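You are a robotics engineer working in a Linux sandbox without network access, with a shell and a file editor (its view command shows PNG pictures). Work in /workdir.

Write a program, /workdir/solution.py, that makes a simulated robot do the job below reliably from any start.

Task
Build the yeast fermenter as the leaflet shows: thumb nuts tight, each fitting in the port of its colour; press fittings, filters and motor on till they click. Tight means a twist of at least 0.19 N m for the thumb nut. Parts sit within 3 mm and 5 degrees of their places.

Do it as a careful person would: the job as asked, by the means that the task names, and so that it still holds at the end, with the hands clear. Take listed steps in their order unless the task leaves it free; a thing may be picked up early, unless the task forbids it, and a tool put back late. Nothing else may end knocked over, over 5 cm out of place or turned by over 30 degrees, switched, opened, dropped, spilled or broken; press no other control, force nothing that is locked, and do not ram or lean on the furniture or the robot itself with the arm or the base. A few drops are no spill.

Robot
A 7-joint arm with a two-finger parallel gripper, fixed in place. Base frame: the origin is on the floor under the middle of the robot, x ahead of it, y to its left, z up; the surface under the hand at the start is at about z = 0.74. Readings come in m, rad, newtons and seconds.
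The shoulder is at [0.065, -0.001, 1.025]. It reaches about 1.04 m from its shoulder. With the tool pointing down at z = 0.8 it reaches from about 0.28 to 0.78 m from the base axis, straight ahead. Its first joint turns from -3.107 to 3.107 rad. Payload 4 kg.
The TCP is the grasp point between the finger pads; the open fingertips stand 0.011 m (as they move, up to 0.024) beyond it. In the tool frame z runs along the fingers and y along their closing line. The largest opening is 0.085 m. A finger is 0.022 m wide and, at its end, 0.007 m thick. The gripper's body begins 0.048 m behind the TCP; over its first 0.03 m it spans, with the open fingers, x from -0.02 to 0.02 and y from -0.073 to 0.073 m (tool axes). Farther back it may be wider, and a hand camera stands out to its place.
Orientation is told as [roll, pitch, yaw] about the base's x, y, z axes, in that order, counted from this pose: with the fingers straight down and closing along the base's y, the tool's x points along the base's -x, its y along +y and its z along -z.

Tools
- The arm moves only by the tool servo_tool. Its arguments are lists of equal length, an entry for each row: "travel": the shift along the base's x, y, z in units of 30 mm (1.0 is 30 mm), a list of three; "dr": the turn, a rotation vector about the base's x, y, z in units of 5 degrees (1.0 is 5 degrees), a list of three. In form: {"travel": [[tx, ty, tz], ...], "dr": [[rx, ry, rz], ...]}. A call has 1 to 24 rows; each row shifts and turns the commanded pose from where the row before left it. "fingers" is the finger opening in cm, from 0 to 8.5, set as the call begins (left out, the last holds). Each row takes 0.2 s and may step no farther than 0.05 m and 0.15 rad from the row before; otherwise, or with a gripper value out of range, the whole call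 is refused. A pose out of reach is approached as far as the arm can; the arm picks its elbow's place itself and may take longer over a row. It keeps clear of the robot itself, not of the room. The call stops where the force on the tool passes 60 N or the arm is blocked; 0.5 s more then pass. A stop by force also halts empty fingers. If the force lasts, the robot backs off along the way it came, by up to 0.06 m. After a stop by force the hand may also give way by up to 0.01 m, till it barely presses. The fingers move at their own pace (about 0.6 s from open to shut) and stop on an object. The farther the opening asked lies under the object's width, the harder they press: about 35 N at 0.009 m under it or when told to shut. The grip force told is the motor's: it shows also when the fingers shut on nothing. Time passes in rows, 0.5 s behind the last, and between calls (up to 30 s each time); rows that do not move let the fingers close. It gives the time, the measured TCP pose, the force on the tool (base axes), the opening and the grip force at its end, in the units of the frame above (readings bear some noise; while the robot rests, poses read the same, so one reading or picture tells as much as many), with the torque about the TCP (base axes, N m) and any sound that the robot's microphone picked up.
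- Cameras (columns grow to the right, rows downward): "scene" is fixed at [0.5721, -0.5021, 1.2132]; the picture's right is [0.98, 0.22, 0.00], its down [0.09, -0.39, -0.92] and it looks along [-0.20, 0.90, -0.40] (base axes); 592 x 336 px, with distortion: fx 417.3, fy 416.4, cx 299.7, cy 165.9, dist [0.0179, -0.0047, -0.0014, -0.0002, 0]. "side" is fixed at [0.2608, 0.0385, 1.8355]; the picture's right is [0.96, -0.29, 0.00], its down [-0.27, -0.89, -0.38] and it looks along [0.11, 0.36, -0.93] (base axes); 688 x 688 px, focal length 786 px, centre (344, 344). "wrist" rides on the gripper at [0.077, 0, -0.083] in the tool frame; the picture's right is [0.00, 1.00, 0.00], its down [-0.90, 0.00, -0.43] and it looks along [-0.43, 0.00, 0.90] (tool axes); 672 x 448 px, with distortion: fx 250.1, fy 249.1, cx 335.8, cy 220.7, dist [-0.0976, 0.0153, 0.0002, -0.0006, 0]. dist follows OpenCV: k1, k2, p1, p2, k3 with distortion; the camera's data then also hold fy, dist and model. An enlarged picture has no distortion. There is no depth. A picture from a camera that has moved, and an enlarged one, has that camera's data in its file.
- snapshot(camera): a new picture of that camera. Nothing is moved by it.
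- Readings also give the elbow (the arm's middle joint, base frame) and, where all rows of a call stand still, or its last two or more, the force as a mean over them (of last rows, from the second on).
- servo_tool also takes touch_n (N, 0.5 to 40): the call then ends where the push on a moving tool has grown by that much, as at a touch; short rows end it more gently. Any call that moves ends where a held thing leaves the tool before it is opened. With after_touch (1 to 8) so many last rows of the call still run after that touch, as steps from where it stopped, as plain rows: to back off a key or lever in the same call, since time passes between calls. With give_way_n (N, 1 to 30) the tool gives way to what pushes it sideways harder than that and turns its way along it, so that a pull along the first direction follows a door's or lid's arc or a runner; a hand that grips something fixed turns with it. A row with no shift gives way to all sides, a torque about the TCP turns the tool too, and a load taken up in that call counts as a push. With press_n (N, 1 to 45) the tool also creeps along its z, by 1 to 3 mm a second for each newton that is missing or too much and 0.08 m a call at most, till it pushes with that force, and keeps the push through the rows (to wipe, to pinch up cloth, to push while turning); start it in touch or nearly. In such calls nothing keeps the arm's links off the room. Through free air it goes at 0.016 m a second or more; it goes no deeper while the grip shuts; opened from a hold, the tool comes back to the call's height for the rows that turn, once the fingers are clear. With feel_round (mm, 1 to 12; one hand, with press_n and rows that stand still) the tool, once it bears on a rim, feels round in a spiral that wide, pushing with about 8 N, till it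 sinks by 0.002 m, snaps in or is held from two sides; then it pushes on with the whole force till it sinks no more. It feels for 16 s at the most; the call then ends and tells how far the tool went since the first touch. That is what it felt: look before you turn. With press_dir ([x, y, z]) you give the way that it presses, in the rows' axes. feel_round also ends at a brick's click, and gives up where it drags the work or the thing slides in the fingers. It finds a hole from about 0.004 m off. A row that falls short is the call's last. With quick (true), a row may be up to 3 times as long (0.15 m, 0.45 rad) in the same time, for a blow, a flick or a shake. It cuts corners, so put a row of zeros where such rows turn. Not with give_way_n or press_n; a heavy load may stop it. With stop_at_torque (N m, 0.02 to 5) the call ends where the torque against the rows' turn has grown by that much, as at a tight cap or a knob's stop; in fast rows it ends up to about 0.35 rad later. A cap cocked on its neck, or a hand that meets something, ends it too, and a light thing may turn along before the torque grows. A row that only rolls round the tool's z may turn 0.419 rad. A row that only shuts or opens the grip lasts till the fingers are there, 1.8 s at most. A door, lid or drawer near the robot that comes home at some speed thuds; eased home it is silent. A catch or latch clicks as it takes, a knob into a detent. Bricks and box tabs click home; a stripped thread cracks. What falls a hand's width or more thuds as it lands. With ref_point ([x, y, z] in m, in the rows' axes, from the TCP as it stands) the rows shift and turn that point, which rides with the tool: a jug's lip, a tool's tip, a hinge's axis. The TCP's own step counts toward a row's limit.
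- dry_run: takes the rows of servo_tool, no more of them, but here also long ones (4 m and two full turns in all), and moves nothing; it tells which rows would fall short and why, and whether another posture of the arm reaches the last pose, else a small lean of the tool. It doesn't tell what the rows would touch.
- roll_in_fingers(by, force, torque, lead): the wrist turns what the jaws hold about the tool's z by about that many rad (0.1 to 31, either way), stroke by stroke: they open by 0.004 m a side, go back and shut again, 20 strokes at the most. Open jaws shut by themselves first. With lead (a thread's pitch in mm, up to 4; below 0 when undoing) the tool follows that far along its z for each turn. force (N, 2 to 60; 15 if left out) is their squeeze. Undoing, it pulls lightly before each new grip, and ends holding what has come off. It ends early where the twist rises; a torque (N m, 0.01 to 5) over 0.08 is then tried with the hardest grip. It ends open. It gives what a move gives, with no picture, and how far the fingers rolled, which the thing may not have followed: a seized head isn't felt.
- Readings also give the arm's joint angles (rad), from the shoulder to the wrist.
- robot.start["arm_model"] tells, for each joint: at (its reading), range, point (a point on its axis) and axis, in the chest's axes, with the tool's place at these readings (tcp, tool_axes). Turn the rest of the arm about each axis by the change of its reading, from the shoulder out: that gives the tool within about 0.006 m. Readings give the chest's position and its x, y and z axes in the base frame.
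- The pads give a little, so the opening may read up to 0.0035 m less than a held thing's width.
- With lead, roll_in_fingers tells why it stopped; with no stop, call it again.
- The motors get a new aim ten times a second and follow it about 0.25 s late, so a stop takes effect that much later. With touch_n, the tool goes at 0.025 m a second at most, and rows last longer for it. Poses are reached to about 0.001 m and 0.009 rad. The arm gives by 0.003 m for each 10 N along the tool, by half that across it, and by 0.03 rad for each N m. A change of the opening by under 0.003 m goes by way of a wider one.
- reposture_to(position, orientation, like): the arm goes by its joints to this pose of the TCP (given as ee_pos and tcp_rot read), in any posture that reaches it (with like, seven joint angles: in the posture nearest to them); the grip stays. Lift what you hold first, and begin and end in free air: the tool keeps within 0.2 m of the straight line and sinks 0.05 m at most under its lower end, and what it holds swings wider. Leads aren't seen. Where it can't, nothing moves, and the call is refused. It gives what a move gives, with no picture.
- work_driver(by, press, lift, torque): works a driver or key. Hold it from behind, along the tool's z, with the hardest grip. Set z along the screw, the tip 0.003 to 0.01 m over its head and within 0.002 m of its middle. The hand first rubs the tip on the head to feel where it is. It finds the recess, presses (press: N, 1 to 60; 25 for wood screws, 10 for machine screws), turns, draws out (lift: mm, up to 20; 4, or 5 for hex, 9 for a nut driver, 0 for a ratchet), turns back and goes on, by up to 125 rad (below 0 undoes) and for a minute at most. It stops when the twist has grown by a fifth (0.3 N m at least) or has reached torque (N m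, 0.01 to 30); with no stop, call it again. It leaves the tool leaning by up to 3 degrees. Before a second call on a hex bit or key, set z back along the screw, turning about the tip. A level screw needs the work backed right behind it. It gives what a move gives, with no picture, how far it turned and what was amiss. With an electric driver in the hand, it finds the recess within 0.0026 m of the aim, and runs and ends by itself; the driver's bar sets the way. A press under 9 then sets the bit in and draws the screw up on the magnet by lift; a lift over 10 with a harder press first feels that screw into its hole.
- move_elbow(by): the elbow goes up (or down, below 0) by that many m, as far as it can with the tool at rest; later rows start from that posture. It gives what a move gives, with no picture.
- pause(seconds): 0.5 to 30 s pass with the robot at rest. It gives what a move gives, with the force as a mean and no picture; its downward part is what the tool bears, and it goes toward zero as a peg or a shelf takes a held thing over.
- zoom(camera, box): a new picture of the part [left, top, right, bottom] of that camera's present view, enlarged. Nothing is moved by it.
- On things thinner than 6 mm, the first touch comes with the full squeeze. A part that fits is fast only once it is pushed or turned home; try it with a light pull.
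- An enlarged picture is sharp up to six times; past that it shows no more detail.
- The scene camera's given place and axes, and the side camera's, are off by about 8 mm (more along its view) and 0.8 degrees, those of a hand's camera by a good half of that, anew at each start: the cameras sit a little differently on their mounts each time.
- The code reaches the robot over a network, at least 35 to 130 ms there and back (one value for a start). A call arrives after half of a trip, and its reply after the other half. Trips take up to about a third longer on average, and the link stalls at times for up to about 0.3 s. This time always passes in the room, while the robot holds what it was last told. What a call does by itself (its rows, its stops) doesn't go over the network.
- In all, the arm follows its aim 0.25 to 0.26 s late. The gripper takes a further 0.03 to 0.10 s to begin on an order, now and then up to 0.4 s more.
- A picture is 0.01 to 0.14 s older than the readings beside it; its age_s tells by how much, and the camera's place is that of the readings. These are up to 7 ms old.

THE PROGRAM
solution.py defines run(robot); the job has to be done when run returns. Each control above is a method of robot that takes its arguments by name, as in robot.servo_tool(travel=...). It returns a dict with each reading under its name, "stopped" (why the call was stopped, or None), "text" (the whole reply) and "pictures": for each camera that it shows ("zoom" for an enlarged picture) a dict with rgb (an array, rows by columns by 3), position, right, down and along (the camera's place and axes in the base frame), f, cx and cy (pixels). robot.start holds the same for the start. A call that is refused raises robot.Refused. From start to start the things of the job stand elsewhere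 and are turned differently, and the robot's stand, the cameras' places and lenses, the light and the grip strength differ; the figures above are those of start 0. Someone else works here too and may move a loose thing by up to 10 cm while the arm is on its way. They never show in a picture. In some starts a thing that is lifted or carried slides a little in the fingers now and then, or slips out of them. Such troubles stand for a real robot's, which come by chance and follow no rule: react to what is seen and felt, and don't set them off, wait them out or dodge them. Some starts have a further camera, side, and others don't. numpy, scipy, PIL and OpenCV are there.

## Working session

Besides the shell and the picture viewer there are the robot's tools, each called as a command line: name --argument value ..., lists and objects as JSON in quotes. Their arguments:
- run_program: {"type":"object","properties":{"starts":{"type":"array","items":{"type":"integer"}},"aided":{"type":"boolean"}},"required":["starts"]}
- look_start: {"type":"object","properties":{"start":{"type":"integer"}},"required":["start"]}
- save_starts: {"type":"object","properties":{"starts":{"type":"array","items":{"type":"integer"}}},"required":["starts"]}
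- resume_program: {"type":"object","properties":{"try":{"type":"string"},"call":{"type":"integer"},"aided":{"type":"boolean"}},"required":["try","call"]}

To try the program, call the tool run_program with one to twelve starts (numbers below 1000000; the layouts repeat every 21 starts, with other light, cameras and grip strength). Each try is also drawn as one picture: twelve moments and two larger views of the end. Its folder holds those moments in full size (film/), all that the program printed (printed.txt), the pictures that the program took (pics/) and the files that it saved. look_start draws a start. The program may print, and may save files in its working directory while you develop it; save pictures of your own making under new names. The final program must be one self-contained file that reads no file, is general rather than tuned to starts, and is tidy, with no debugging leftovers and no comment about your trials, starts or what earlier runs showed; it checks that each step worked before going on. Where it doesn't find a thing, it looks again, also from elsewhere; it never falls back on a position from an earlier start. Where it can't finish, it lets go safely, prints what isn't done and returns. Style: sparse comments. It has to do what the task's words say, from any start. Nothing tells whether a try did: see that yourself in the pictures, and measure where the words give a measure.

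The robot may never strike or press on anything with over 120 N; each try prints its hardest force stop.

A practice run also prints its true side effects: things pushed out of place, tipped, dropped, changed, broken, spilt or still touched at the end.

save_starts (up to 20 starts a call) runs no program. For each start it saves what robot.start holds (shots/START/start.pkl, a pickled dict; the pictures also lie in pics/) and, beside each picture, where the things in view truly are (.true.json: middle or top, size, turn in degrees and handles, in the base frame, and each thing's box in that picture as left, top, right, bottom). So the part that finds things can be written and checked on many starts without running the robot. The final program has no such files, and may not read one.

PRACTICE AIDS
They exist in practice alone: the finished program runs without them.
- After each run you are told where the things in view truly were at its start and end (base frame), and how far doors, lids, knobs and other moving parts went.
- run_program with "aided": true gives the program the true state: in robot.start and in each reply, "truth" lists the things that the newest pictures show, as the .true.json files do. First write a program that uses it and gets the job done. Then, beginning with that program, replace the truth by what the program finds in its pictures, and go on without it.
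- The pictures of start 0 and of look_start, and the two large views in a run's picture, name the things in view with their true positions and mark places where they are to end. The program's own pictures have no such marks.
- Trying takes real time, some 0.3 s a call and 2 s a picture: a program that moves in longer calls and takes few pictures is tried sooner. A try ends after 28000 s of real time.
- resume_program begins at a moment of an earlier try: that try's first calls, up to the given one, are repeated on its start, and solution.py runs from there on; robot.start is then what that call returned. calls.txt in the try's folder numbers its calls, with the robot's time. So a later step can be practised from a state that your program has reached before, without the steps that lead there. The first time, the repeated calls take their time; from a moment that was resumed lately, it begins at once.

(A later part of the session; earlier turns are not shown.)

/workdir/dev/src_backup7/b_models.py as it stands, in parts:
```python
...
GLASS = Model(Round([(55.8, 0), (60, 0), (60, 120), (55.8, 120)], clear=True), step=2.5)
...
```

run_program --starts '[124,125,126,127,128,129,130,131,132,133,134,135]' --aided false

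```text
start 124: the program ran to its end; ended at 1383 s after 431 calls; force stops 0; side effects: none; picture: runs/025_start124/film.png
truly, at the start (base frame, m): stirrer shaft middle [0.49, 0.219, 0.811], turned -47.0 degrees; impeller middle [0.445, 0.113, 0.755], turned -41.0 degrees; impeller middle [0.506, 0.061, 0.755], turned -41.0 degrees; spacer sleeve middle [0.551, 0.022, 0.762], turned -41.0 degrees; glass cylinder middle [0.318, 0.562, 0.8], turned -60.0 degrees; baffle cage middle [0.171, 0.691, 0.79], turned 149.0 degrees; rim gasket middle [0.039, 0.558, 0.746], turned -35.0 degrees; head plate middle [0.178, 0.426, 0.754], turned -58.0 degrees; thumb nut middle [0.272, 0.249, 0.748], turned -110.0 degrees; thumb nut middle [0.274, 0.316, 0.748], turned -149.0 degrees; thumb nut middle [0.467, -0.02, 0.748], turned -122.0 degrees; acidity probe middle [0.614, 0.274, 0.829], turned -44.0 degrees; oxygen probe middle [0.65, 0.239, 0.829], turned -44.0 degrees; temperature probe middle [0.685, 0.204, 0.829], turned -44.0 degrees; sparger tube middle [0.721, 0.169, 0.829], turned -44.0 degrees; condenser middle [0.528, 0.179, 0.792], turned -47.0 degrees
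truly, at the end (base frame, m): stirrer shaft middle [0.417, 0.361, 0.837], turned -32.0 degrees; impeller middle [0.418, 0.361, 0.853], turned 15.0 degrees; impeller middle [0.418, 0.36, 0.811], turned 15.0 degrees; spacer sleeve middle [0.417, 0.361, 0.832], turned 8.0 degrees; glass cylinder middle [0.418, 0.361, 0.822], turned -79.0 degrees; baffle cage middle [0.419, 0.362, 0.82], turned 44.0 degrees; rim gasket middle [0.418, 0.362, 0.879], turned -65.0 degrees; head plate middle [0.425, 0.369, 0.899], turned -45.0 degrees; thumb nut middle [0.345, 0.387, 0.901], turned -122.0 degrees; thumb nut middle [0.472, 0.415, 0.901], turned 23.0 degrees; thumb nut middle [0.444, 0.288, 0.901], turned -90.0 degrees; acidity probe middle [0.379, 0.35, 0.87], turned -49.0 degrees; oxygen probe middle [0.456, 0.371, 0.87], turned -75.0 degrees; temperature probe middle [0.428, 0.399, 0.87], turned -12.0 degrees; sparger tube middle [0.389, 0.389, 0.87], turned -101.0 degrees; condenser middle [0.446, 0.332, 0.923], turned -16.0 degrees
END 3810s cpu 83 []

start 125: the program ran to its end; ended at 1503 s after 477 calls; force stops 0; side effects: none; picture: runs/025_start125/film.png
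truly, at the start (base frame, m): stirrer shaft middle [0.485, 0.319, 0.811], turned -35.0 degrees; impeller middle [0.319, 0.263, 0.755], turned -44.0 degrees; impeller middle [0.376, 0.208, 0.755], turned -44.0 degrees; spacer sleeve middle [0.42, 0.167, 0.762], turned -44.0 degrees; glass cylinder middle [0.262, 0.671, 0.8], turned -103.0 degrees; baffle cage middle [0.124, 0.779, 0.79], turned 136.0 degrees; rim gasket middle [-0.009, 0.688, 0.746], turned 145.0 degrees; head plate middle [0.153, 0.521, 0.754], turned -45.0 degrees; thumb nut middle [0.29, 0.336, 0.748], turned -52.0 degrees; thumb nut middle [0.056, 0.585, 0.748], turned 114.0 degrees; thumb nut middle [0.553, 0.491, 0.748], turned 175.0 degrees; acidity probe middle [0.658, 0.383, 0.829], turned -61.0 degrees; oxygen probe middle [0.682, 0.339, 0.829], turned -61.0 degrees; temperature probe middle [0.706, 0.295, 0.829], turned -61.0 degrees; sparger tube middle [0.73, 0.252, 0.829], turned -61.0 degrees; condenser middle [0.53, 0.287, 0.792], turned -35.0 degrees
truly, at the end (base frame, m): stirrer shaft middle [0.382, 0.467, 0.837], turned -6.0 degrees; impeller middle [0.382, 0.467, 0.853], turned -45.0 degrees; impeller middle [0.382, 0.467, 0.811], turned -43.0 degrees; spacer sleeve middle [0.382, 0.467, 0.832], turned 20.0 degrees; glass cylinder middle [0.382, 0.467, 0.822], turned -101.0 degrees; baffle cage middle [0.383, 0.467, 0.82], turned 45.0 degrees; rim gasket middle [0.382, 0.466, 0.879], turned 116.0 degrees; head plate middle [0.39, 0.475, 0.899], turned -45.0 degrees; thumb nut middle [0.31, 0.493, 0.901], turned -126.0 degrees; thumb nut middle [0.437, 0.521, 0.901], turned -43.0 degrees; thumb nut middle [0.408, 0.394, 0.901], turned 146.0 degrees; acidity probe middle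 [0.343, 0.457, 0.87], turned -61.0 degrees; oxygen probe middle [0.42, 0.478, 0.87], turned -106.0 degrees; temperature probe middle [0.392, 0.506, 0.87], turned -31.0 degrees; sparger tube middle [0.353, 0.496, 0.87], turned 29.0 degrees; condenser middle [0.41, 0.439, 0.923], turned -21.0 degrees
END 4009s cpu 201 []

start 126: the program ran to its end; ended at 1376 s after 420 calls; force stops 0; side effects: none; picture: runs/025_start126/film.png
truly, at the start (base frame, m): stirrer shaft middle [0.497, 0.311, 0.811], turned -17.0 degrees; impeller middle [0.44, 0.197, 0.755], turned -40.0 degrees; impeller middle [0.502, 0.147, 0.755], turned -40.0 degrees; spacer sleeve middle [0.548, 0.108, 0.762], turned -40.0 degrees; glass cylinder middle [0.264, 0.624, 0.8], turned 78.0 degrees; baffle cage middle [0.119, 0.773, 0.79], turned -152.0 degrees; rim gasket middle [-0.019, 0.613, 0.746], turned 8.0 degrees; head plate middle [0.129, 0.486, 0.754], turned -45.0 degrees; thumb nut middle [0.381, 0.279, 0.748], turned 121.0 degrees; thumb nut middle [0.218, 0.37, 0.748], turned -42.0 degrees; thumb nut middle [0.052, 0.401, 0.748], turned -41.0 degrees; acidity probe middle [0.57, 0.494, 0.829], turned -44.0 degrees; oxygen probe middle [0.606, 0.459, 0.829], turned -44.0 degrees; temperature probe middle [0.641, 0.424, 0.829], turned -44.0 degrees; sparger tube middle [0.677, 0.39, 0.829], turned -44.0 degrees; condenser middle [0.549, 0.294, 0.792], turned -17.0 degrees
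truly, at the end (base frame, m): stirrer shaft middle [0.347, 0.431, 0.837], turned 13.0 degrees; impeller middle [0.347, 0.431, 0.853], turned -45.0 degrees; impeller middle [0.346, 0.431, 0.811], turned 14.0 degrees; spacer sleeve middle [0.347, 0.432, 0.832], turned 25.0 degrees; glass cylinder middle [0.348, 0.431, 0.822], turned 48.0 degrees; baffle cage middle [0.347, 0.432, 0.82], turned -134.0 degrees; rim gasket middle [0.349, 0.43, 0.879], turned -19.0 degrees; head plate middle [0.354, 0.44, 0.899], turned -45.0 degrees; thumb nut middle [0.274, 0.458, 0.901], turned -162.0 degrees; thumb nut middle [0.401, 0.486, 0.901], turned 101.0 degrees; thumb nut middle [0.373, 0.359, 0.901], turned -96.0 degrees; acidity probe middle [0.307, 0.422, 0.87], turned -44.0 degrees; oxygen probe middle [0.385, 0.442, 0.87], turned -104.0 degrees; temperature probe middle [0.356, 0.471, 0.87], turned -15.0 degrees; sparger tube middle [0.318, 0.46, 0.87], turned -44.0 degrees; condenser middle [0.374, 0.404, 0.923], turned -8.0 degrees
END 3736s cpu 81 []

start 127: the program ran to its end; ended at 1455 s after 474 calls; force stops 0; side effects: none; picture: runs/025_start127/film.png
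truly, at the start (base frame, m): stirrer shaft middle [0.462, -0.113, 0.811], turned -69.0 degrees; impeller middle [0.358, -0.106, 0.755], turned -88.0 degrees; impeller middle [0.36, -0.186, 0.755], turned -88.0 degrees; spacer sleeve middle [0.362, -0.246, 0.762], turned -88.0 degrees; glass cylinder middle [0.585, 0.28, 0.8], turned -90.0 degrees; baffle cage middle [0.608, 0.469, 0.79], turned -13.0 degrees; rim gasket middle [0.353, 0.457, 0.746], turned 58.0 degrees; head plate middle [0.373, 0.261, 0.754], turned -86.0 degrees; thumb nut middle [0.306, 0.022, 0.748], turned 24.0 degrees; thumb nut middle [0.348, -0.028, 0.748], turned 156.0 degrees; thumb nut middle [0.361, 0.112, 0.748], turned -157.0 degrees; acidity probe middle [0.658, -0.188, 0.829], turned -112.0 degrees; oxygen probe middle [0.639, -0.234, 0.829], turned -112.0 degrees; temperature probe middle [0.621, -0.28, 0.829], turned -112.0 degrees; sparger tube middle [0.602, -0.327, 0.829], turned -112.0 degrees; condenser middle [0.481, -0.165, 0.792], turned -69.0 degrees
truly, at the end (base frame, m): stirrer shaft middle [0.5, 0.06, 0.837], turned -40.0 degrees; impeller middle [0.5, 0.06, 0.853], turned -91.0 degrees; impeller middle [0.5, 0.06, 0.811], turned 31.0 degrees; spacer sleeve middle [0.5, 0.06, 0.832], turned -14.0 degrees; glass cylinder middle [0.501, 0.061, 0.822], turned -122.0 degrees; baffle cage middle [0.5, 0.062, 0.82], turned 178.0 degrees; rim gasket middle [0.501, 0.061, 0.879], turned -20.0 degrees; head plate middle [0.512, 0.06, 0.899], turned -90.0 degrees; thumb nut middle [0.467, -0.01, 0.901], turned 45.0 degrees; thumb nut middle [0.468, 0.13, 0.901], turned -142.0 degrees; thumb nut middle [0.577, 0.06, 0.901], turned 5.0 degrees; acidity probe middle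 [0.465, 0.08, 0.87], turned -100.0 degrees; oxygen probe middle [0.535, 0.04, 0.87], turned -157.0 degrees; temperature probe middle [0.535, 0.08, 0.87], turned -66.0 degrees; sparger tube middle [0.5, 0.1, 0.87], turned 40.0 degrees; condenser middle [0.5, 0.02, 0.923], turned -55.0 degrees
END 3763s cpu 101 ['#68 the arm stopped on its way: stopped in row 8: the held thing left the ']

start 128: the program ran to its end; ended at 1368 s after 425 calls; force stops 0; side effects: none; picture: runs/025_start128/film.png
truly, at the start (base frame, m): stirrer shaft middle [0.542, 0.279, 0.811], turned -37.0 degrees; impeller middle [0.466, 0.202, 0.755], turned -45.0 degrees; impeller middle [0.523, 0.146, 0.755], turned -45.0 degrees; spacer sleeve middle [0.565, 0.103, 0.762], turned -45.0 degrees; glass cylinder middle [0.345, 0.643, 0.8], turned 135.0 degrees; baffle cage middle [0.223, 0.733, 0.79], turned -56.0 degrees; rim gasket middle [0.069, 0.622, 0.746], turned -46.0 degrees; head plate middle [0.223, 0.485, 0.754], turned -39.0 degrees; thumb nut middle [0.378, 0.154, 0.748], turned 79.0 degrees; thumb nut middle [0.373, 0.543, 0.748], turned 50.0 degrees; thumb nut middle [0.381, 0.236, 0.748], turned -78.0 degrees; acidity probe middle [0.624, 0.366, 0.829], turned -44.0 degrees; oxygen probe middle [0.66, 0.331, 0.829], turned -44.0 degrees; temperature probe middle [0.696, 0.296, 0.829], turned -44.0 degrees; sparger tube middle [0.731, 0.261, 0.829], turned -44.0 degrees; condenser middle [0.586, 0.246, 0.792], turned -37.0 degrees
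truly, at the end (base frame, m): stirrer shaft middle [0.453, 0.396, 0.837], turned -22.0 degrees; impeller middle [0.452, 0.396, 0.853], turned -45.0 degrees; impeller middle [0.453, 0.396, 0.811], turned -45.0 degrees; spacer sleeve middle [0.452, 0.396, 0.832], turned 33.0 degrees; glass cylinder middle [0.454, 0.396, 0.822], turned 135.0 degrees; baffle cage middle [0.453, 0.396, 0.82], turned 134.0 degrees; rim gasket middle [0.454, 0.396, 0.879], turned -105.0 degrees; head plate middle [0.461, 0.404, 0.899], turned -45.0 degrees; thumb nut middle [0.479, 0.324, 0.901], turned 91.0 degrees; thumb nut middle [0.38, 0.422, 0.901], turned 35.0 degrees; thumb nut middle [0.507, 0.451, 0.901], turned -138.0 degrees; acidity probe middle [0.414, 0.386, 0.87], turned -44.0 degrees; oxygen probe middle [0.491, 0.407, 0.87], turned -89.0 degrees; temperature probe middle [0.463, 0.435, 0.87], turned -30.0 degrees; sparger tube middle [0.424, 0.424, 0.87], turned -30.0 degrees; condenser middle [0.481, 0.368, 0.923], turned -22.0 degrees
END 3485s cpu 81 []

start 129: the program ran to its end; ended at 1413 s after 431 calls; force stops 0; side effects: none; picture: runs/025_start129/film.png
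truly, at the start (base frame, m): stirrer shaft middle [0.461, 0.245, 0.811], turned -46.0 degrees; impeller middle [0.35, 0.211, 0.755], turned -56.0 degrees; impeller middle [0.395, 0.145, 0.755], turned -56.0 degrees; spacer sleeve middle [0.429, 0.095, 0.762], turned -56.0 degrees; glass cylinder middle [0.239, 0.625, 0.8], turned -123.0 degrees; baffle cage middle [0.07, 0.691, 0.79], turned -122.0 degrees; rim gasket middle [-0.093, 0.596, 0.746], turned 88.0 degrees; head plate middle [0.122, 0.504, 0.754], turned -45.0 degrees; thumb nut middle [0.293, 0.285, 0.748], turned 146.0 degrees; thumb nut middle [0.189, 0.375, 0.748], turned -175.0 degrees; thumb nut middle [0.111, 0.355, 0.748], turned -134.0 degrees; acidity probe middle [0.562, 0.347, 0.829], turned -45.0 degrees; oxygen probe middle [0.598, 0.312, 0.829], turned -45.0 degrees; temperature probe middle [0.633, 0.277, 0.829], turned -45.0 degrees; sparger tube middle [0.669, 0.242, 0.829], turned -45.0 degrees; condenser middle [0.5, 0.206, 0.792], turned -46.0 degrees
truly, at the end (base frame, m): stirrer shaft middle [0.347, 0.431, 0.837], turned -15.0 degrees; impeller middle [0.346, 0.431, 0.853], turned -45.0 degrees; impeller middle [0.347, 0.432, 0.811], turned -45.0 degrees; spacer sleeve middle [0.347, 0.431, 0.832], turned 18.0 degrees; glass cylinder middle [0.347, 0.433, 0.822], turned -153.0 degrees; baffle cage middle [0.348, 0.434, 0.82], turned 135.0 degrees; rim gasket middle [0.346, 0.433, 0.879], turned 13.0 degrees; head plate middle [0.355, 0.439, 0.899], turned -45.0 degrees; thumb nut middle [0.274, 0.458, 0.901], turned -155.0 degrees; thumb nut middle [0.401, 0.486, 0.901], turned 50.0 degrees; thumb nut middle [0.373, 0.359, 0.901], turned 176.0 degrees; acidity probe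 middle [0.308, 0.421, 0.87], turned -45.0 degrees; oxygen probe middle [0.386, 0.442, 0.87], turned -90.0 degrees; temperature probe middle [0.357, 0.47, 0.87], turned 0.0 degrees; sparger tube middle [0.319, 0.46, 0.87], turned 45.0 degrees; condenser middle [0.375, 0.403, 0.923], turned -31.0 degrees
END 3832s cpu 85 []

start 130: the program ran to its end; ended at 1391 s after 427 calls; force stops 0; side effects: none; picture: runs/025_start130/film.png
truly, at the start (base frame, m): stirrer shaft middle [0.548, 0.219, 0.811], turned -45.0 degrees; impeller middle [0.46, 0.085, 0.755], turned -43.0 degrees; impeller middle [0.518, 0.031, 0.755], turned -43.0 degrees; spacer sleeve middle [0.562, -0.01, 0.762], turned -43.0 degrees; glass cylinder middle [0.332, 0.566, 0.8], turned -21.0 degrees; baffle cage middle [0.197, 0.666, 0.79], turned -123.0 degrees; rim gasket middle [0.059, 0.502, 0.746], turned 140.0 degrees; head plate middle [0.222, 0.381, 0.754], turned -46.0 degrees; thumb nut middle [0.358, 0.224, 0.748], turned 51.0 degrees; thumb nut middle [0.416, 0.164, 0.748], turned 44.0 degrees; thumb nut middle [0.363, 0.143, 0.748], turned -121.0 degrees; acidity probe middle [0.685, 0.21, 0.829], turned -47.0 degrees; oxygen probe middle [0.719, 0.174, 0.829], turned -47.0 degrees; temperature probe middle [0.753, 0.137, 0.829], turned -47.0 degrees; sparger tube middle [0.788, 0.101, 0.829], turned -47.0 degrees; condenser middle [0.587, 0.18, 0.792], turned -45.0 degrees
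truly, at the end (base frame, m): stirrer shaft middle [0.453, 0.325, 0.837], turned -30.0 degrees; impeller middle [0.453, 0.325, 0.853], turned 15.0 degrees; impeller middle [0.453, 0.325, 0.811], turned 16.0 degrees; spacer sleeve middle [0.453, 0.325, 0.832], turned 16.0 degrees; glass cylinder middle [0.453, 0.325, 0.822], turned -34.0 degrees; baffle cage middle [0.454, 0.327, 0.82], turned 139.0 degrees; rim gasket middle [0.453, 0.326, 0.879], turned 94.0 degrees; head plate middle [0.461, 0.333, 0.899], turned -45.0 degrees; thumb nut middle [0.507, 0.379, 0.901], turned -111.0 degrees; thumb nut middle [0.381, 0.351, 0.901], turned 89.0 degrees; thumb nut middle [0.479, 0.253, 0.901], turned -124.0 degrees; acidity probe middle [0.414, 0.315, 0.87], turned -19.0 degrees; oxygen probe middle [0.492, 0.335, 0.87], turned -77.0 degrees; temperature probe middle [0.464, 0.363, 0.87], turned -17.0 degrees; sparger tube middle [0.425, 0.353, 0.87], turned -31.0 degrees; condenser middle [0.481, 0.296, 0.923], turned -16.0 degrees
END 3843s cpu 87 []

start 131: the program ran to its end; ended at 1512 s after 514 calls; force stops 0; side effects: none; picture: runs/025_start131/film.png
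truly, at the start (base frame, m): stirrer shaft middle [0.479, -0.315, 0.811], turned -93.0 degrees; impeller middle [0.376, -0.275, 0.755], turned -89.0 degrees; impeller middle [0.378, -0.355, 0.755], turned -89.0 degrees; spacer sleeve middle [0.379, -0.415, 0.762], turned -89.0 degrees; glass cylinder middle [0.573, 0.094, 0.8], turned 77.0 degrees; baffle cage middle [0.579, 0.269, 0.79], turned 66.0 degrees; rim gasket middle [0.395, 0.332, 0.746], turned -32.0 degrees; head plate middle [0.368, 0.131, 0.754], turned -98.0 degrees; thumb nut middle [0.303, -0.04, 0.748], turned -101.0 degrees; thumb nut middle [0.285, -0.355, 0.748], turned -56.0 degrees; thumb nut middle [0.331, -0.144, 0.748], turned -2.0 degrees; acidity probe middle [0.58, -0.289, 0.829], turned -85.0 degrees; oxygen probe middle [0.584, -0.339, 0.829], turned -85.0 degrees; temperature probe middle [0.588, -0.389, 0.829], turned -85.0 degrees; sparger tube middle [0.593, -0.439, 0.829], turned -85.0 degrees; condenser middle [0.476, -0.37, 0.792], turned -93.0 degrees
truly, at the end (base frame, m): stirrer shaft middle [0.5, -0.09, 0.837], turned -78.0 degrees; impeller middle [0.5, -0.09, 0.853], turned -30.0 degrees; impeller middle [0.5, -0.09, 0.811], turned -33.0 degrees; spacer sleeve middle [0.5, -0.09, 0.832], turned -42.0 degrees; glass cylinder middle [0.5, -0.089, 0.822], turned 58.0 degrees; baffle cage middle [0.5, -0.089, 0.82], turned 3.0 degrees; rim gasket middle [0.501, -0.09, 0.879], turned -95.0 degrees; head plate middle [0.512, -0.09, 0.899], turned -90.0 degrees; thumb nut middle [0.467, -0.16, 0.901], turned -133.0 degrees; thumb nut middle [0.468, -0.02, 0.901], turned 5.0 degrees; thumb nut middle [0.577, -0.09, 0.901], turned -89.0 degrees; acidity probe middle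 [0.466, -0.07, 0.87], turned -71.0 degrees; oxygen probe middle [0.535, -0.11, 0.87], turned -115.0 degrees; temperature probe middle [0.535, -0.07, 0.87], turned -41.0 degrees; sparger tube middle [0.5, -0.05, 0.87], turned -160.0 degrees; condenser middle [0.5, -0.13, 0.923], turned -60.0 degrees
END 4073s cpu 133 ['#132 the arm stopped on its way: stopped in row 15: the held thing left the', '#394 the condenser has left the fingers']

start 132: the program ran to its end; ended at 2845 s after 823 calls; force stops 0; side effects: none; picture: runs/025_start132/film.png
truly, at the start (base frame, m): stirrer shaft middle [0.43, 0.286, 0.811], turned -47.0 degrees; impeller middle [0.305, 0.266, 0.755], turned -54.0 degrees; impeller middle [0.351, 0.201, 0.755], turned -54.0 degrees; spacer sleeve middle [0.386, 0.152, 0.762], turned -54.0 degrees; glass cylinder middle [0.222, 0.641, 0.8], turned 55.0 degrees; baffle cage middle [0.14, 0.766, 0.79], turned 43.0 degrees; rim gasket middle [-0.016, 0.609, 0.746], turned 135.0 degrees; head plate middle [0.119, 0.503, 0.754], turned -39.0 degrees; thumb nut middle [0.092, 0.359, 0.748], turned -86.0 degrees; thumb nut middle [0.231, 0.318, 0.748], turned 151.0 degrees; thumb nut middle [0.193, 0.368, 0.748], turned 83.0 degrees; acidity probe middle [0.632, 0.392, 0.829], turned -76.0 degrees; oxygen probe middle [0.644, 0.343, 0.829], turned -76.0 degrees; temperature probe middle [0.656, 0.295, 0.829], turned -76.0 degrees; sparger tube middle [0.669, 0.246, 0.829], turned -76.0 degrees; condenser middle [0.467, 0.245, 0.792], turned -47.0 degrees
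truly, at the end (base frame, m): stirrer shaft middle [0.347, 0.431, 0.837], turned -33.0 degrees; impeller middle [0.346, 0.431, 0.853], turned -48.0 degrees; impeller middle [0.347, 0.431, 0.811], turned -46.0 degrees; spacer sleeve middle [0.346, 0.431, 0.832], turned 18.0 degrees; glass cylinder middle [0.415, 0.529, 0.818], turned 84.0 degrees; baffle cage middle [0.351, 0.431, 0.82], turned -135.0 degrees; rim gasket middle [0.351, 0.43, 0.851], turned 105.0 degrees; head plate middle [0.119, 0.503, 0.754], turned -39.0 degrees; thumb nut middle [0.092, 0.359, 0.748], turned -86.0 degrees; thumb nut middle [0.231, 0.318, 0.748], turned 151.0 degrees; thumb nut middle [0.193, 0.368, 0.748], turned 83.0 degrees; acidity probe middle [0.632, 0.392, 0.829], turned -76.0 degrees; oxygen probe middle [0.644, 0.343, 0.829], turned -76.0 degrees; temperature probe middle [0.656, 0.295, 0.829], turned -76.0 degrees; sparger tube middle [0.669, 0.246, 0.829], turned -76.0 degrees; condenser middle [0.467, 0.245, 0.792], turned -47.0 degrees
GAVE UP at gasket 6413s cpu 3484 ['#118 the arm stopped on its way: stopped in row 7: the held thing left the ', '#146 the cage is not in its place', '#158 the cage is not in its place', '#221 the cage is not in its place']

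start 133: the program ran to its end; ended at 1406 s after 436 calls; force stops 0; side effects: none; picture: runs/025_start133/film.png
truly, at the start (base frame, m): stirrer shaft middle [0.154, -0.52, 0.811], turned -127.0 degrees; impeller middle [0.092, -0.407, 0.755], turned -127.0 degrees; impeller middle [0.044, -0.471, 0.755], turned -127.0 degrees; spacer sleeve middle [0.007, -0.519, 0.762], turned -127.0 degrees; glass cylinder middle [0.523, -0.293, 0.8], turned -128.0 degrees; baffle cage middle [0.675, -0.131, 0.79], turned -11.0 degrees; rim gasket middle [0.518, 0.021, 0.746], turned 105.0 degrees; head plate middle [0.375, -0.132, 0.754], turned -144.0 degrees; thumb nut middle [0.397, -0.5, 0.748], turned 169.0 degrees; thumb nut middle [0.255, -0.272, 0.748], turned 107.0 degrees; thumb nut middle [-0.115, -0.508, 0.748], turned -177.0 degrees; acidity probe middle [0.258, -0.57, 0.829], turned -101.0 degrees; oxygen probe middle [0.249, -0.619, 0.829], turned -101.0 degrees; temperature probe middle [0.239, -0.668, 0.829], turned -101.0 degrees; sparger tube middle [0.229, -0.717, 0.829], turned -101.0 degrees; condenser middle [0.121, -0.563, 0.792], turned -127.0 degrees
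truly, at the end (base frame, m): stirrer shaft middle [0.326, -0.382, 0.837], turned -112.0 degrees; impeller middle [0.326, -0.382, 0.853], turned -75.0 degrees; impeller middle [0.326, -0.382, 0.811], turned -76.0 degrees; spacer sleeve middle [0.325, -0.382, 0.832], turned -101.0 degrees; glass cylinder middle [0.325, -0.382, 0.822], turned -144.0 degrees; baffle cage middle [0.326, -0.382, 0.82], turned 45.0 degrees; rim gasket middle [0.325, -0.382, 0.879], turned 75.0 degrees; head plate middle [0.334, -0.39, 0.899], turned -135.0 degrees; thumb nut middle [0.38, -0.437, 0.901], turned 70.0 degrees; thumb nut middle [0.352, -0.31, 0.901], turned 166.0 degrees; thumb nut middle [0.253, -0.408, 0.901], turned -123.0 degrees; acidity probe middle [0.315, -0.344, 0.87], turned -72.0 degrees; oxygen probe middle [0.336, -0.421, 0.87], turned -132.0 degrees; temperature probe middle [0.364, -0.393, 0.87], turned -72.0 degrees; sparger tube middle [0.354, -0.354, 0.87], turned -90.0 degrees; condenser middle [0.297, -0.41, 0.923], turned -82.0 degrees
END 3965s cpu 89 ['#196 the nut 1 has left the fingers']

start 134: the program ran to its end; ended at 1552 s after 455 calls; force stops 0; side effects: none; picture: runs/025_start134/film.png
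truly, at the start (base frame, m): stirrer shaft middle [0.491, -0.141, 0.811], turned -79.0 degrees; impeller middle [0.394, -0.11, 0.755], turned -90.0 degrees; impeller middle [0.394, -0.19, 0.755], turned -90.0 degrees; spacer sleeve middle [0.393, -0.25, 0.762], turned -90.0 degrees; glass cylinder middle [0.605, 0.254, 0.8], turned -97.0 degrees; baffle cage middle [0.546, 0.442, 0.79], turned 16.0 degrees; rim gasket middle [0.342, 0.49, 0.746], turned -83.0 degrees; head plate middle [0.378, 0.298, 0.754], turned -85.0 degrees; thumb nut middle [0.323, -0.002, 0.748], turned 92.0 degrees; thumb nut middle [0.327, 0.055, 0.748], turned 8.0 degrees; thumb nut middle [0.633, -0.003, 0.748], turned -120.0 degrees; acidity probe middle [0.674, -0.092, 0.829], turned -103.0 degrees; oxygen probe middle [0.662, -0.14, 0.829], turned -103.0 degrees; temperature probe middle [0.651, -0.189, 0.829], turned -103.0 degrees; sparger tube middle [0.639, -0.238, 0.829], turned -103.0 degrees; condenser middle [0.502, -0.195, 0.792], turned -79.0 degrees
truly, at the end (base frame, m): stirrer shaft middle [0.5, 0.06, 0.837], turned -48.0 degrees; impeller middle [0.5, 0.06, 0.853], turned -90.0 degrees; impeller middle [0.5, 0.06, 0.811], turned -90.0 degrees; spacer sleeve middle [0.5, 0.06, 0.832], turned -22.0 degrees; glass cylinder middle [0.5, 0.061, 0.822], turned -124.0 degrees; baffle cage middle [0.501, 0.062, 0.82], turned -88.0 degrees; rim gasket middle [0.5, 0.061, 0.879], turned -128.0 degrees; head plate middle [0.512, 0.06, 0.899], turned -90.0 degrees; thumb nut middle [0.468, 0.13, 0.901], turned 109.0 degrees; thumb nut middle [0.577, 0.06, 0.901], turned -120.0 degrees; thumb nut middle [0.467, -0.01, 0.901], turned 142.0 degrees; acidity probe middle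 [0.466, 0.08, 0.87], turned -88.0 degrees; oxygen probe middle [0.535, 0.04, 0.87], turned -148.0 degrees; temperature probe middle [0.535, 0.08, 0.87], turned -44.0 degrees; sparger tube middle [0.5, 0.1, 0.87], turned 2.0 degrees; condenser middle [0.5, 0.02, 0.923], turned -54.0 degrees
END 4180s cpu 89 []

start 135: the program ran to its end; ended at 1380 s after 421 calls; force stops 0; side effects: none; picture: runs/025_start135/film.png
truly, at the start (base frame, m): stirrer shaft middle [0.457, -0.134, 0.811], turned -97.0 degrees; impeller middle [0.365, -0.115, 0.755], turned -90.0 degrees; impeller middle [0.365, -0.195, 0.755], turned -90.0 degrees; spacer sleeve middle [0.365, -0.255, 0.762], turned -90.0 degrees; glass cylinder middle [0.603, 0.269, 0.8], turned 55.0 degrees; baffle cage middle [0.511, 0.471, 0.79], turned 64.0 degrees; rim gasket middle [0.345, 0.438, 0.746], turned -91.0 degrees; head plate middle [0.403, 0.255, 0.754], turned -92.0 degrees; thumb nut middle [0.274, 0.19, 0.748], turned -44.0 degrees; thumb nut middle [0.365, 0.05, 0.748], turned -53.0 degrees; thumb nut middle [0.373, -0.013, 0.748], turned -105.0 degrees; acidity probe middle [0.581, -0.096, 0.829], turned -62.0 degrees; oxygen probe middle [0.605, -0.14, 0.829], turned -62.0 degrees; temperature probe middle [0.629, -0.184, 0.829], turned -62.0 degrees; sparger tube middle [0.653, -0.228, 0.829], turned -62.0 degrees; condenser middle [0.45, -0.188, 0.792], turned -97.0 degrees
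truly, at the end (base frame, m): stirrer shaft middle [0.5, 0.06, 0.837], turned -67.0 degrees; impeller middle [0.5, 0.06, 0.853], turned -90.0 degrees; impeller middle [0.5, 0.06, 0.811], turned -31.0 degrees; spacer sleeve middle [0.5, 0.06, 0.832], turned 0.0 degrees; glass cylinder middle [0.502, 0.06, 0.822], turned 24.0 degrees; baffle cage middle [0.501, 0.062, 0.82], turned 90.0 degrees; rim gasket middle [0.502, 0.061, 0.879], turned -162.0 degrees; head plate middle [0.512, 0.06, 0.899], turned -90.0 degrees; thumb nut middle [0.468, -0.01, 0.901], turned -121.0 degrees; thumb nut middle [0.468, 0.13, 0.901], turned 169.0 degrees; thumb nut middle [0.577, 0.06, 0.901], turned -104.0 degrees; acidity probe middle [0.465, 0.08, 0.87], turned -47.0 degrees; oxygen probe middle [0.535, 0.04, 0.87], turned -113.0 degrees; temperature probe middle [0.535, 0.08, 0.87], turned -32.0 degrees; sparger tube middle [0.5, 0.1, 0.87], turned -120.0 degrees; condenser middle [0.5, 0.02, 0.923], turned -66.0 degrees
END 3575s cpu 84 []
```

```bash
cd /workdir; grep -n "^== " runs/025_start132/log.txt | tr '\n' ' '; echo; awk '/^== .* glass/{f=1} f{print} /^== .* cage/{exit}' runs/025_start132/log.txt | cut -c1-230 | tail -22
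```

```text
1:== 0 finding the parts 92:== 48 shaft 114:== 62 lower impeller 141:== 77 spacer 164:== 92 upper impeller 191:== 107 glass 215:== 121 cage 905:== 419 gasket 
  #109 t=218/496 servo11 {'fingers': 2.0} p=[277.8, 626.2, 915.4] F=[-0.08, -0.13, -0.17] T=[0.01, -0.02, 0.01] w=19.7/0 j3,7=0.1,0.1  
  fit@110 measure GLASS 0.43 at=[222.21 641.2  740.  ] d=[-0.2 -0.3  0. ] r=[0. 0. 0.] 
   merit 1.45
 choose glass roll=0.1 tilt=0 room=30.0 reach=49
  #111 t=221/500 servo7 {'fingers': 2.0} p=[278.0, 625.8, 886.0] F=[0.28, -0.07, -0.17] T=[0.02, 0.01, -0.01] w=19.7/0 j3,7=0.1,0.1  
  #112 t=224/502 servo12 {'touch_n': 8} p=[277.7, 625.9, 857.8] F=[-0.4, 0.0, -1.1] T=[-0.02, 0.04, 0.0] w=19.7/0 j3,7=0.1,0.1  
  #113 t=225/505 servo1 {'fingers': 0.0} p=[277.7, 626.0, 858.0] F=[0.1, 0.55, 0.39] T=[-0.09, 0.11, -0.05] w=4.5/33 j3,7=0.1,0.1  
  #114 t=226/507 servo1  p=[278.4, 624.3, 871.2] F=[0.3, 0.0, -5.3] T=[-0.03, -0.2, 0.01] w=4.5/33 j3,7=0.1,0.1  
 pick glass slant=0 tilt=0
 choose roll=-0.1 tilt=0 room=8.1 reach=192
  #115 t=231/520 servo23  p=[388.2, 390.1, 1038.2] F=[-1.22, 3.2, -1.78] T=[0.22, 0.03, -0.06] w=4.3/32 j3,7=0.2,0.0  
  fit@116 measure_held GLASS 0.21 at=[352.47 436.93 921.34] d=[-7.56  0.75  0.71] r=[ 0.11  3.07 -1.88] 
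  fit@117 measure_held GLASS 0.42 at=[311.44 398.13 950.81] d=[48.87 -1.24 30.16] r=[ -0.15 -27.98  -4.  ] 
 choose roll=1.4 tilt=28 room=1.9 reach=178
  #118 t=234/533 servo10  p=[399.8, 410.8, 1021.8] F=[-0.1, 0.4, -0.7] T=[0.05, 0.01, 0.04] w=0.0/29 j3,7=0.1,0.5 stopped in row 7: the held thing left the tool; the commanded pose is now the measured one 
TROUBLE the arm stopped on its way: stopped in row 7: the held thing left the tool; the commanded pose is now the measured one
  #119 t=236/535 servo4 {'fingers': 2.0} p=[398.8, 411.9, 1021.7] F=[-0.03, -0.11, 0.02] T=[0.0, -0.04, 0.03] w=20.4/0 j3,7=0.1,0.5  
  #120 t=237/537 servo3  p=[393.2, 396.3, 1070.1] F=[1.1, 0.3, -0.4] T=[0.03, -0.01, -0.03] w=20.4/0 j3,7=0.1,0.5  
  fit@121 measure GLASS 0.51 at=[346.99 431.44 765.37] d=[0.36 0.12 3.07] r=[0. 0. 0.] 
   merit 1.71
 recover glass True
== 121 cage
```

```bash
cd /workdir; ls runs/025_start124/film; python3 - <<'EOF'
import cv2,numpy as np,glob
im=cv2.imread('runs/025_start132/film.png'); print(im.shape)
fs=sorted(glob.glob('runs/025_start132/fit_1[12]*GLASS.jpg')); print(fs)
ims=[cv2.resize(cv2.imread(f),(560,373)) for f in fs[:6]]
while len(ims)<6: ims.append(ims[0]*0)
cv2.imwrite('/tmp/a.png',np.vstack([np.hstack(ims[:3]),np.hstack(ims[3:])]))
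EOF
```

```text
00_0s.png
01_25s.png
02_97s.png
03_124s.png
04_176s.png
05_224s.png
06_314s.png
07_393s.png
08_714s.png
09_982s.png
10_1282s.png
11_1383s.png
(1000, 1280, 3)
['runs/025_start132/fit_110_GLASS.jpg', 'runs/025_start132/fit_116_GLASS.jpg', 'runs/025_start132/fit_117_GLASS.jpg', 'runs/025_start132/fit_121_GLASS.jpg']
```

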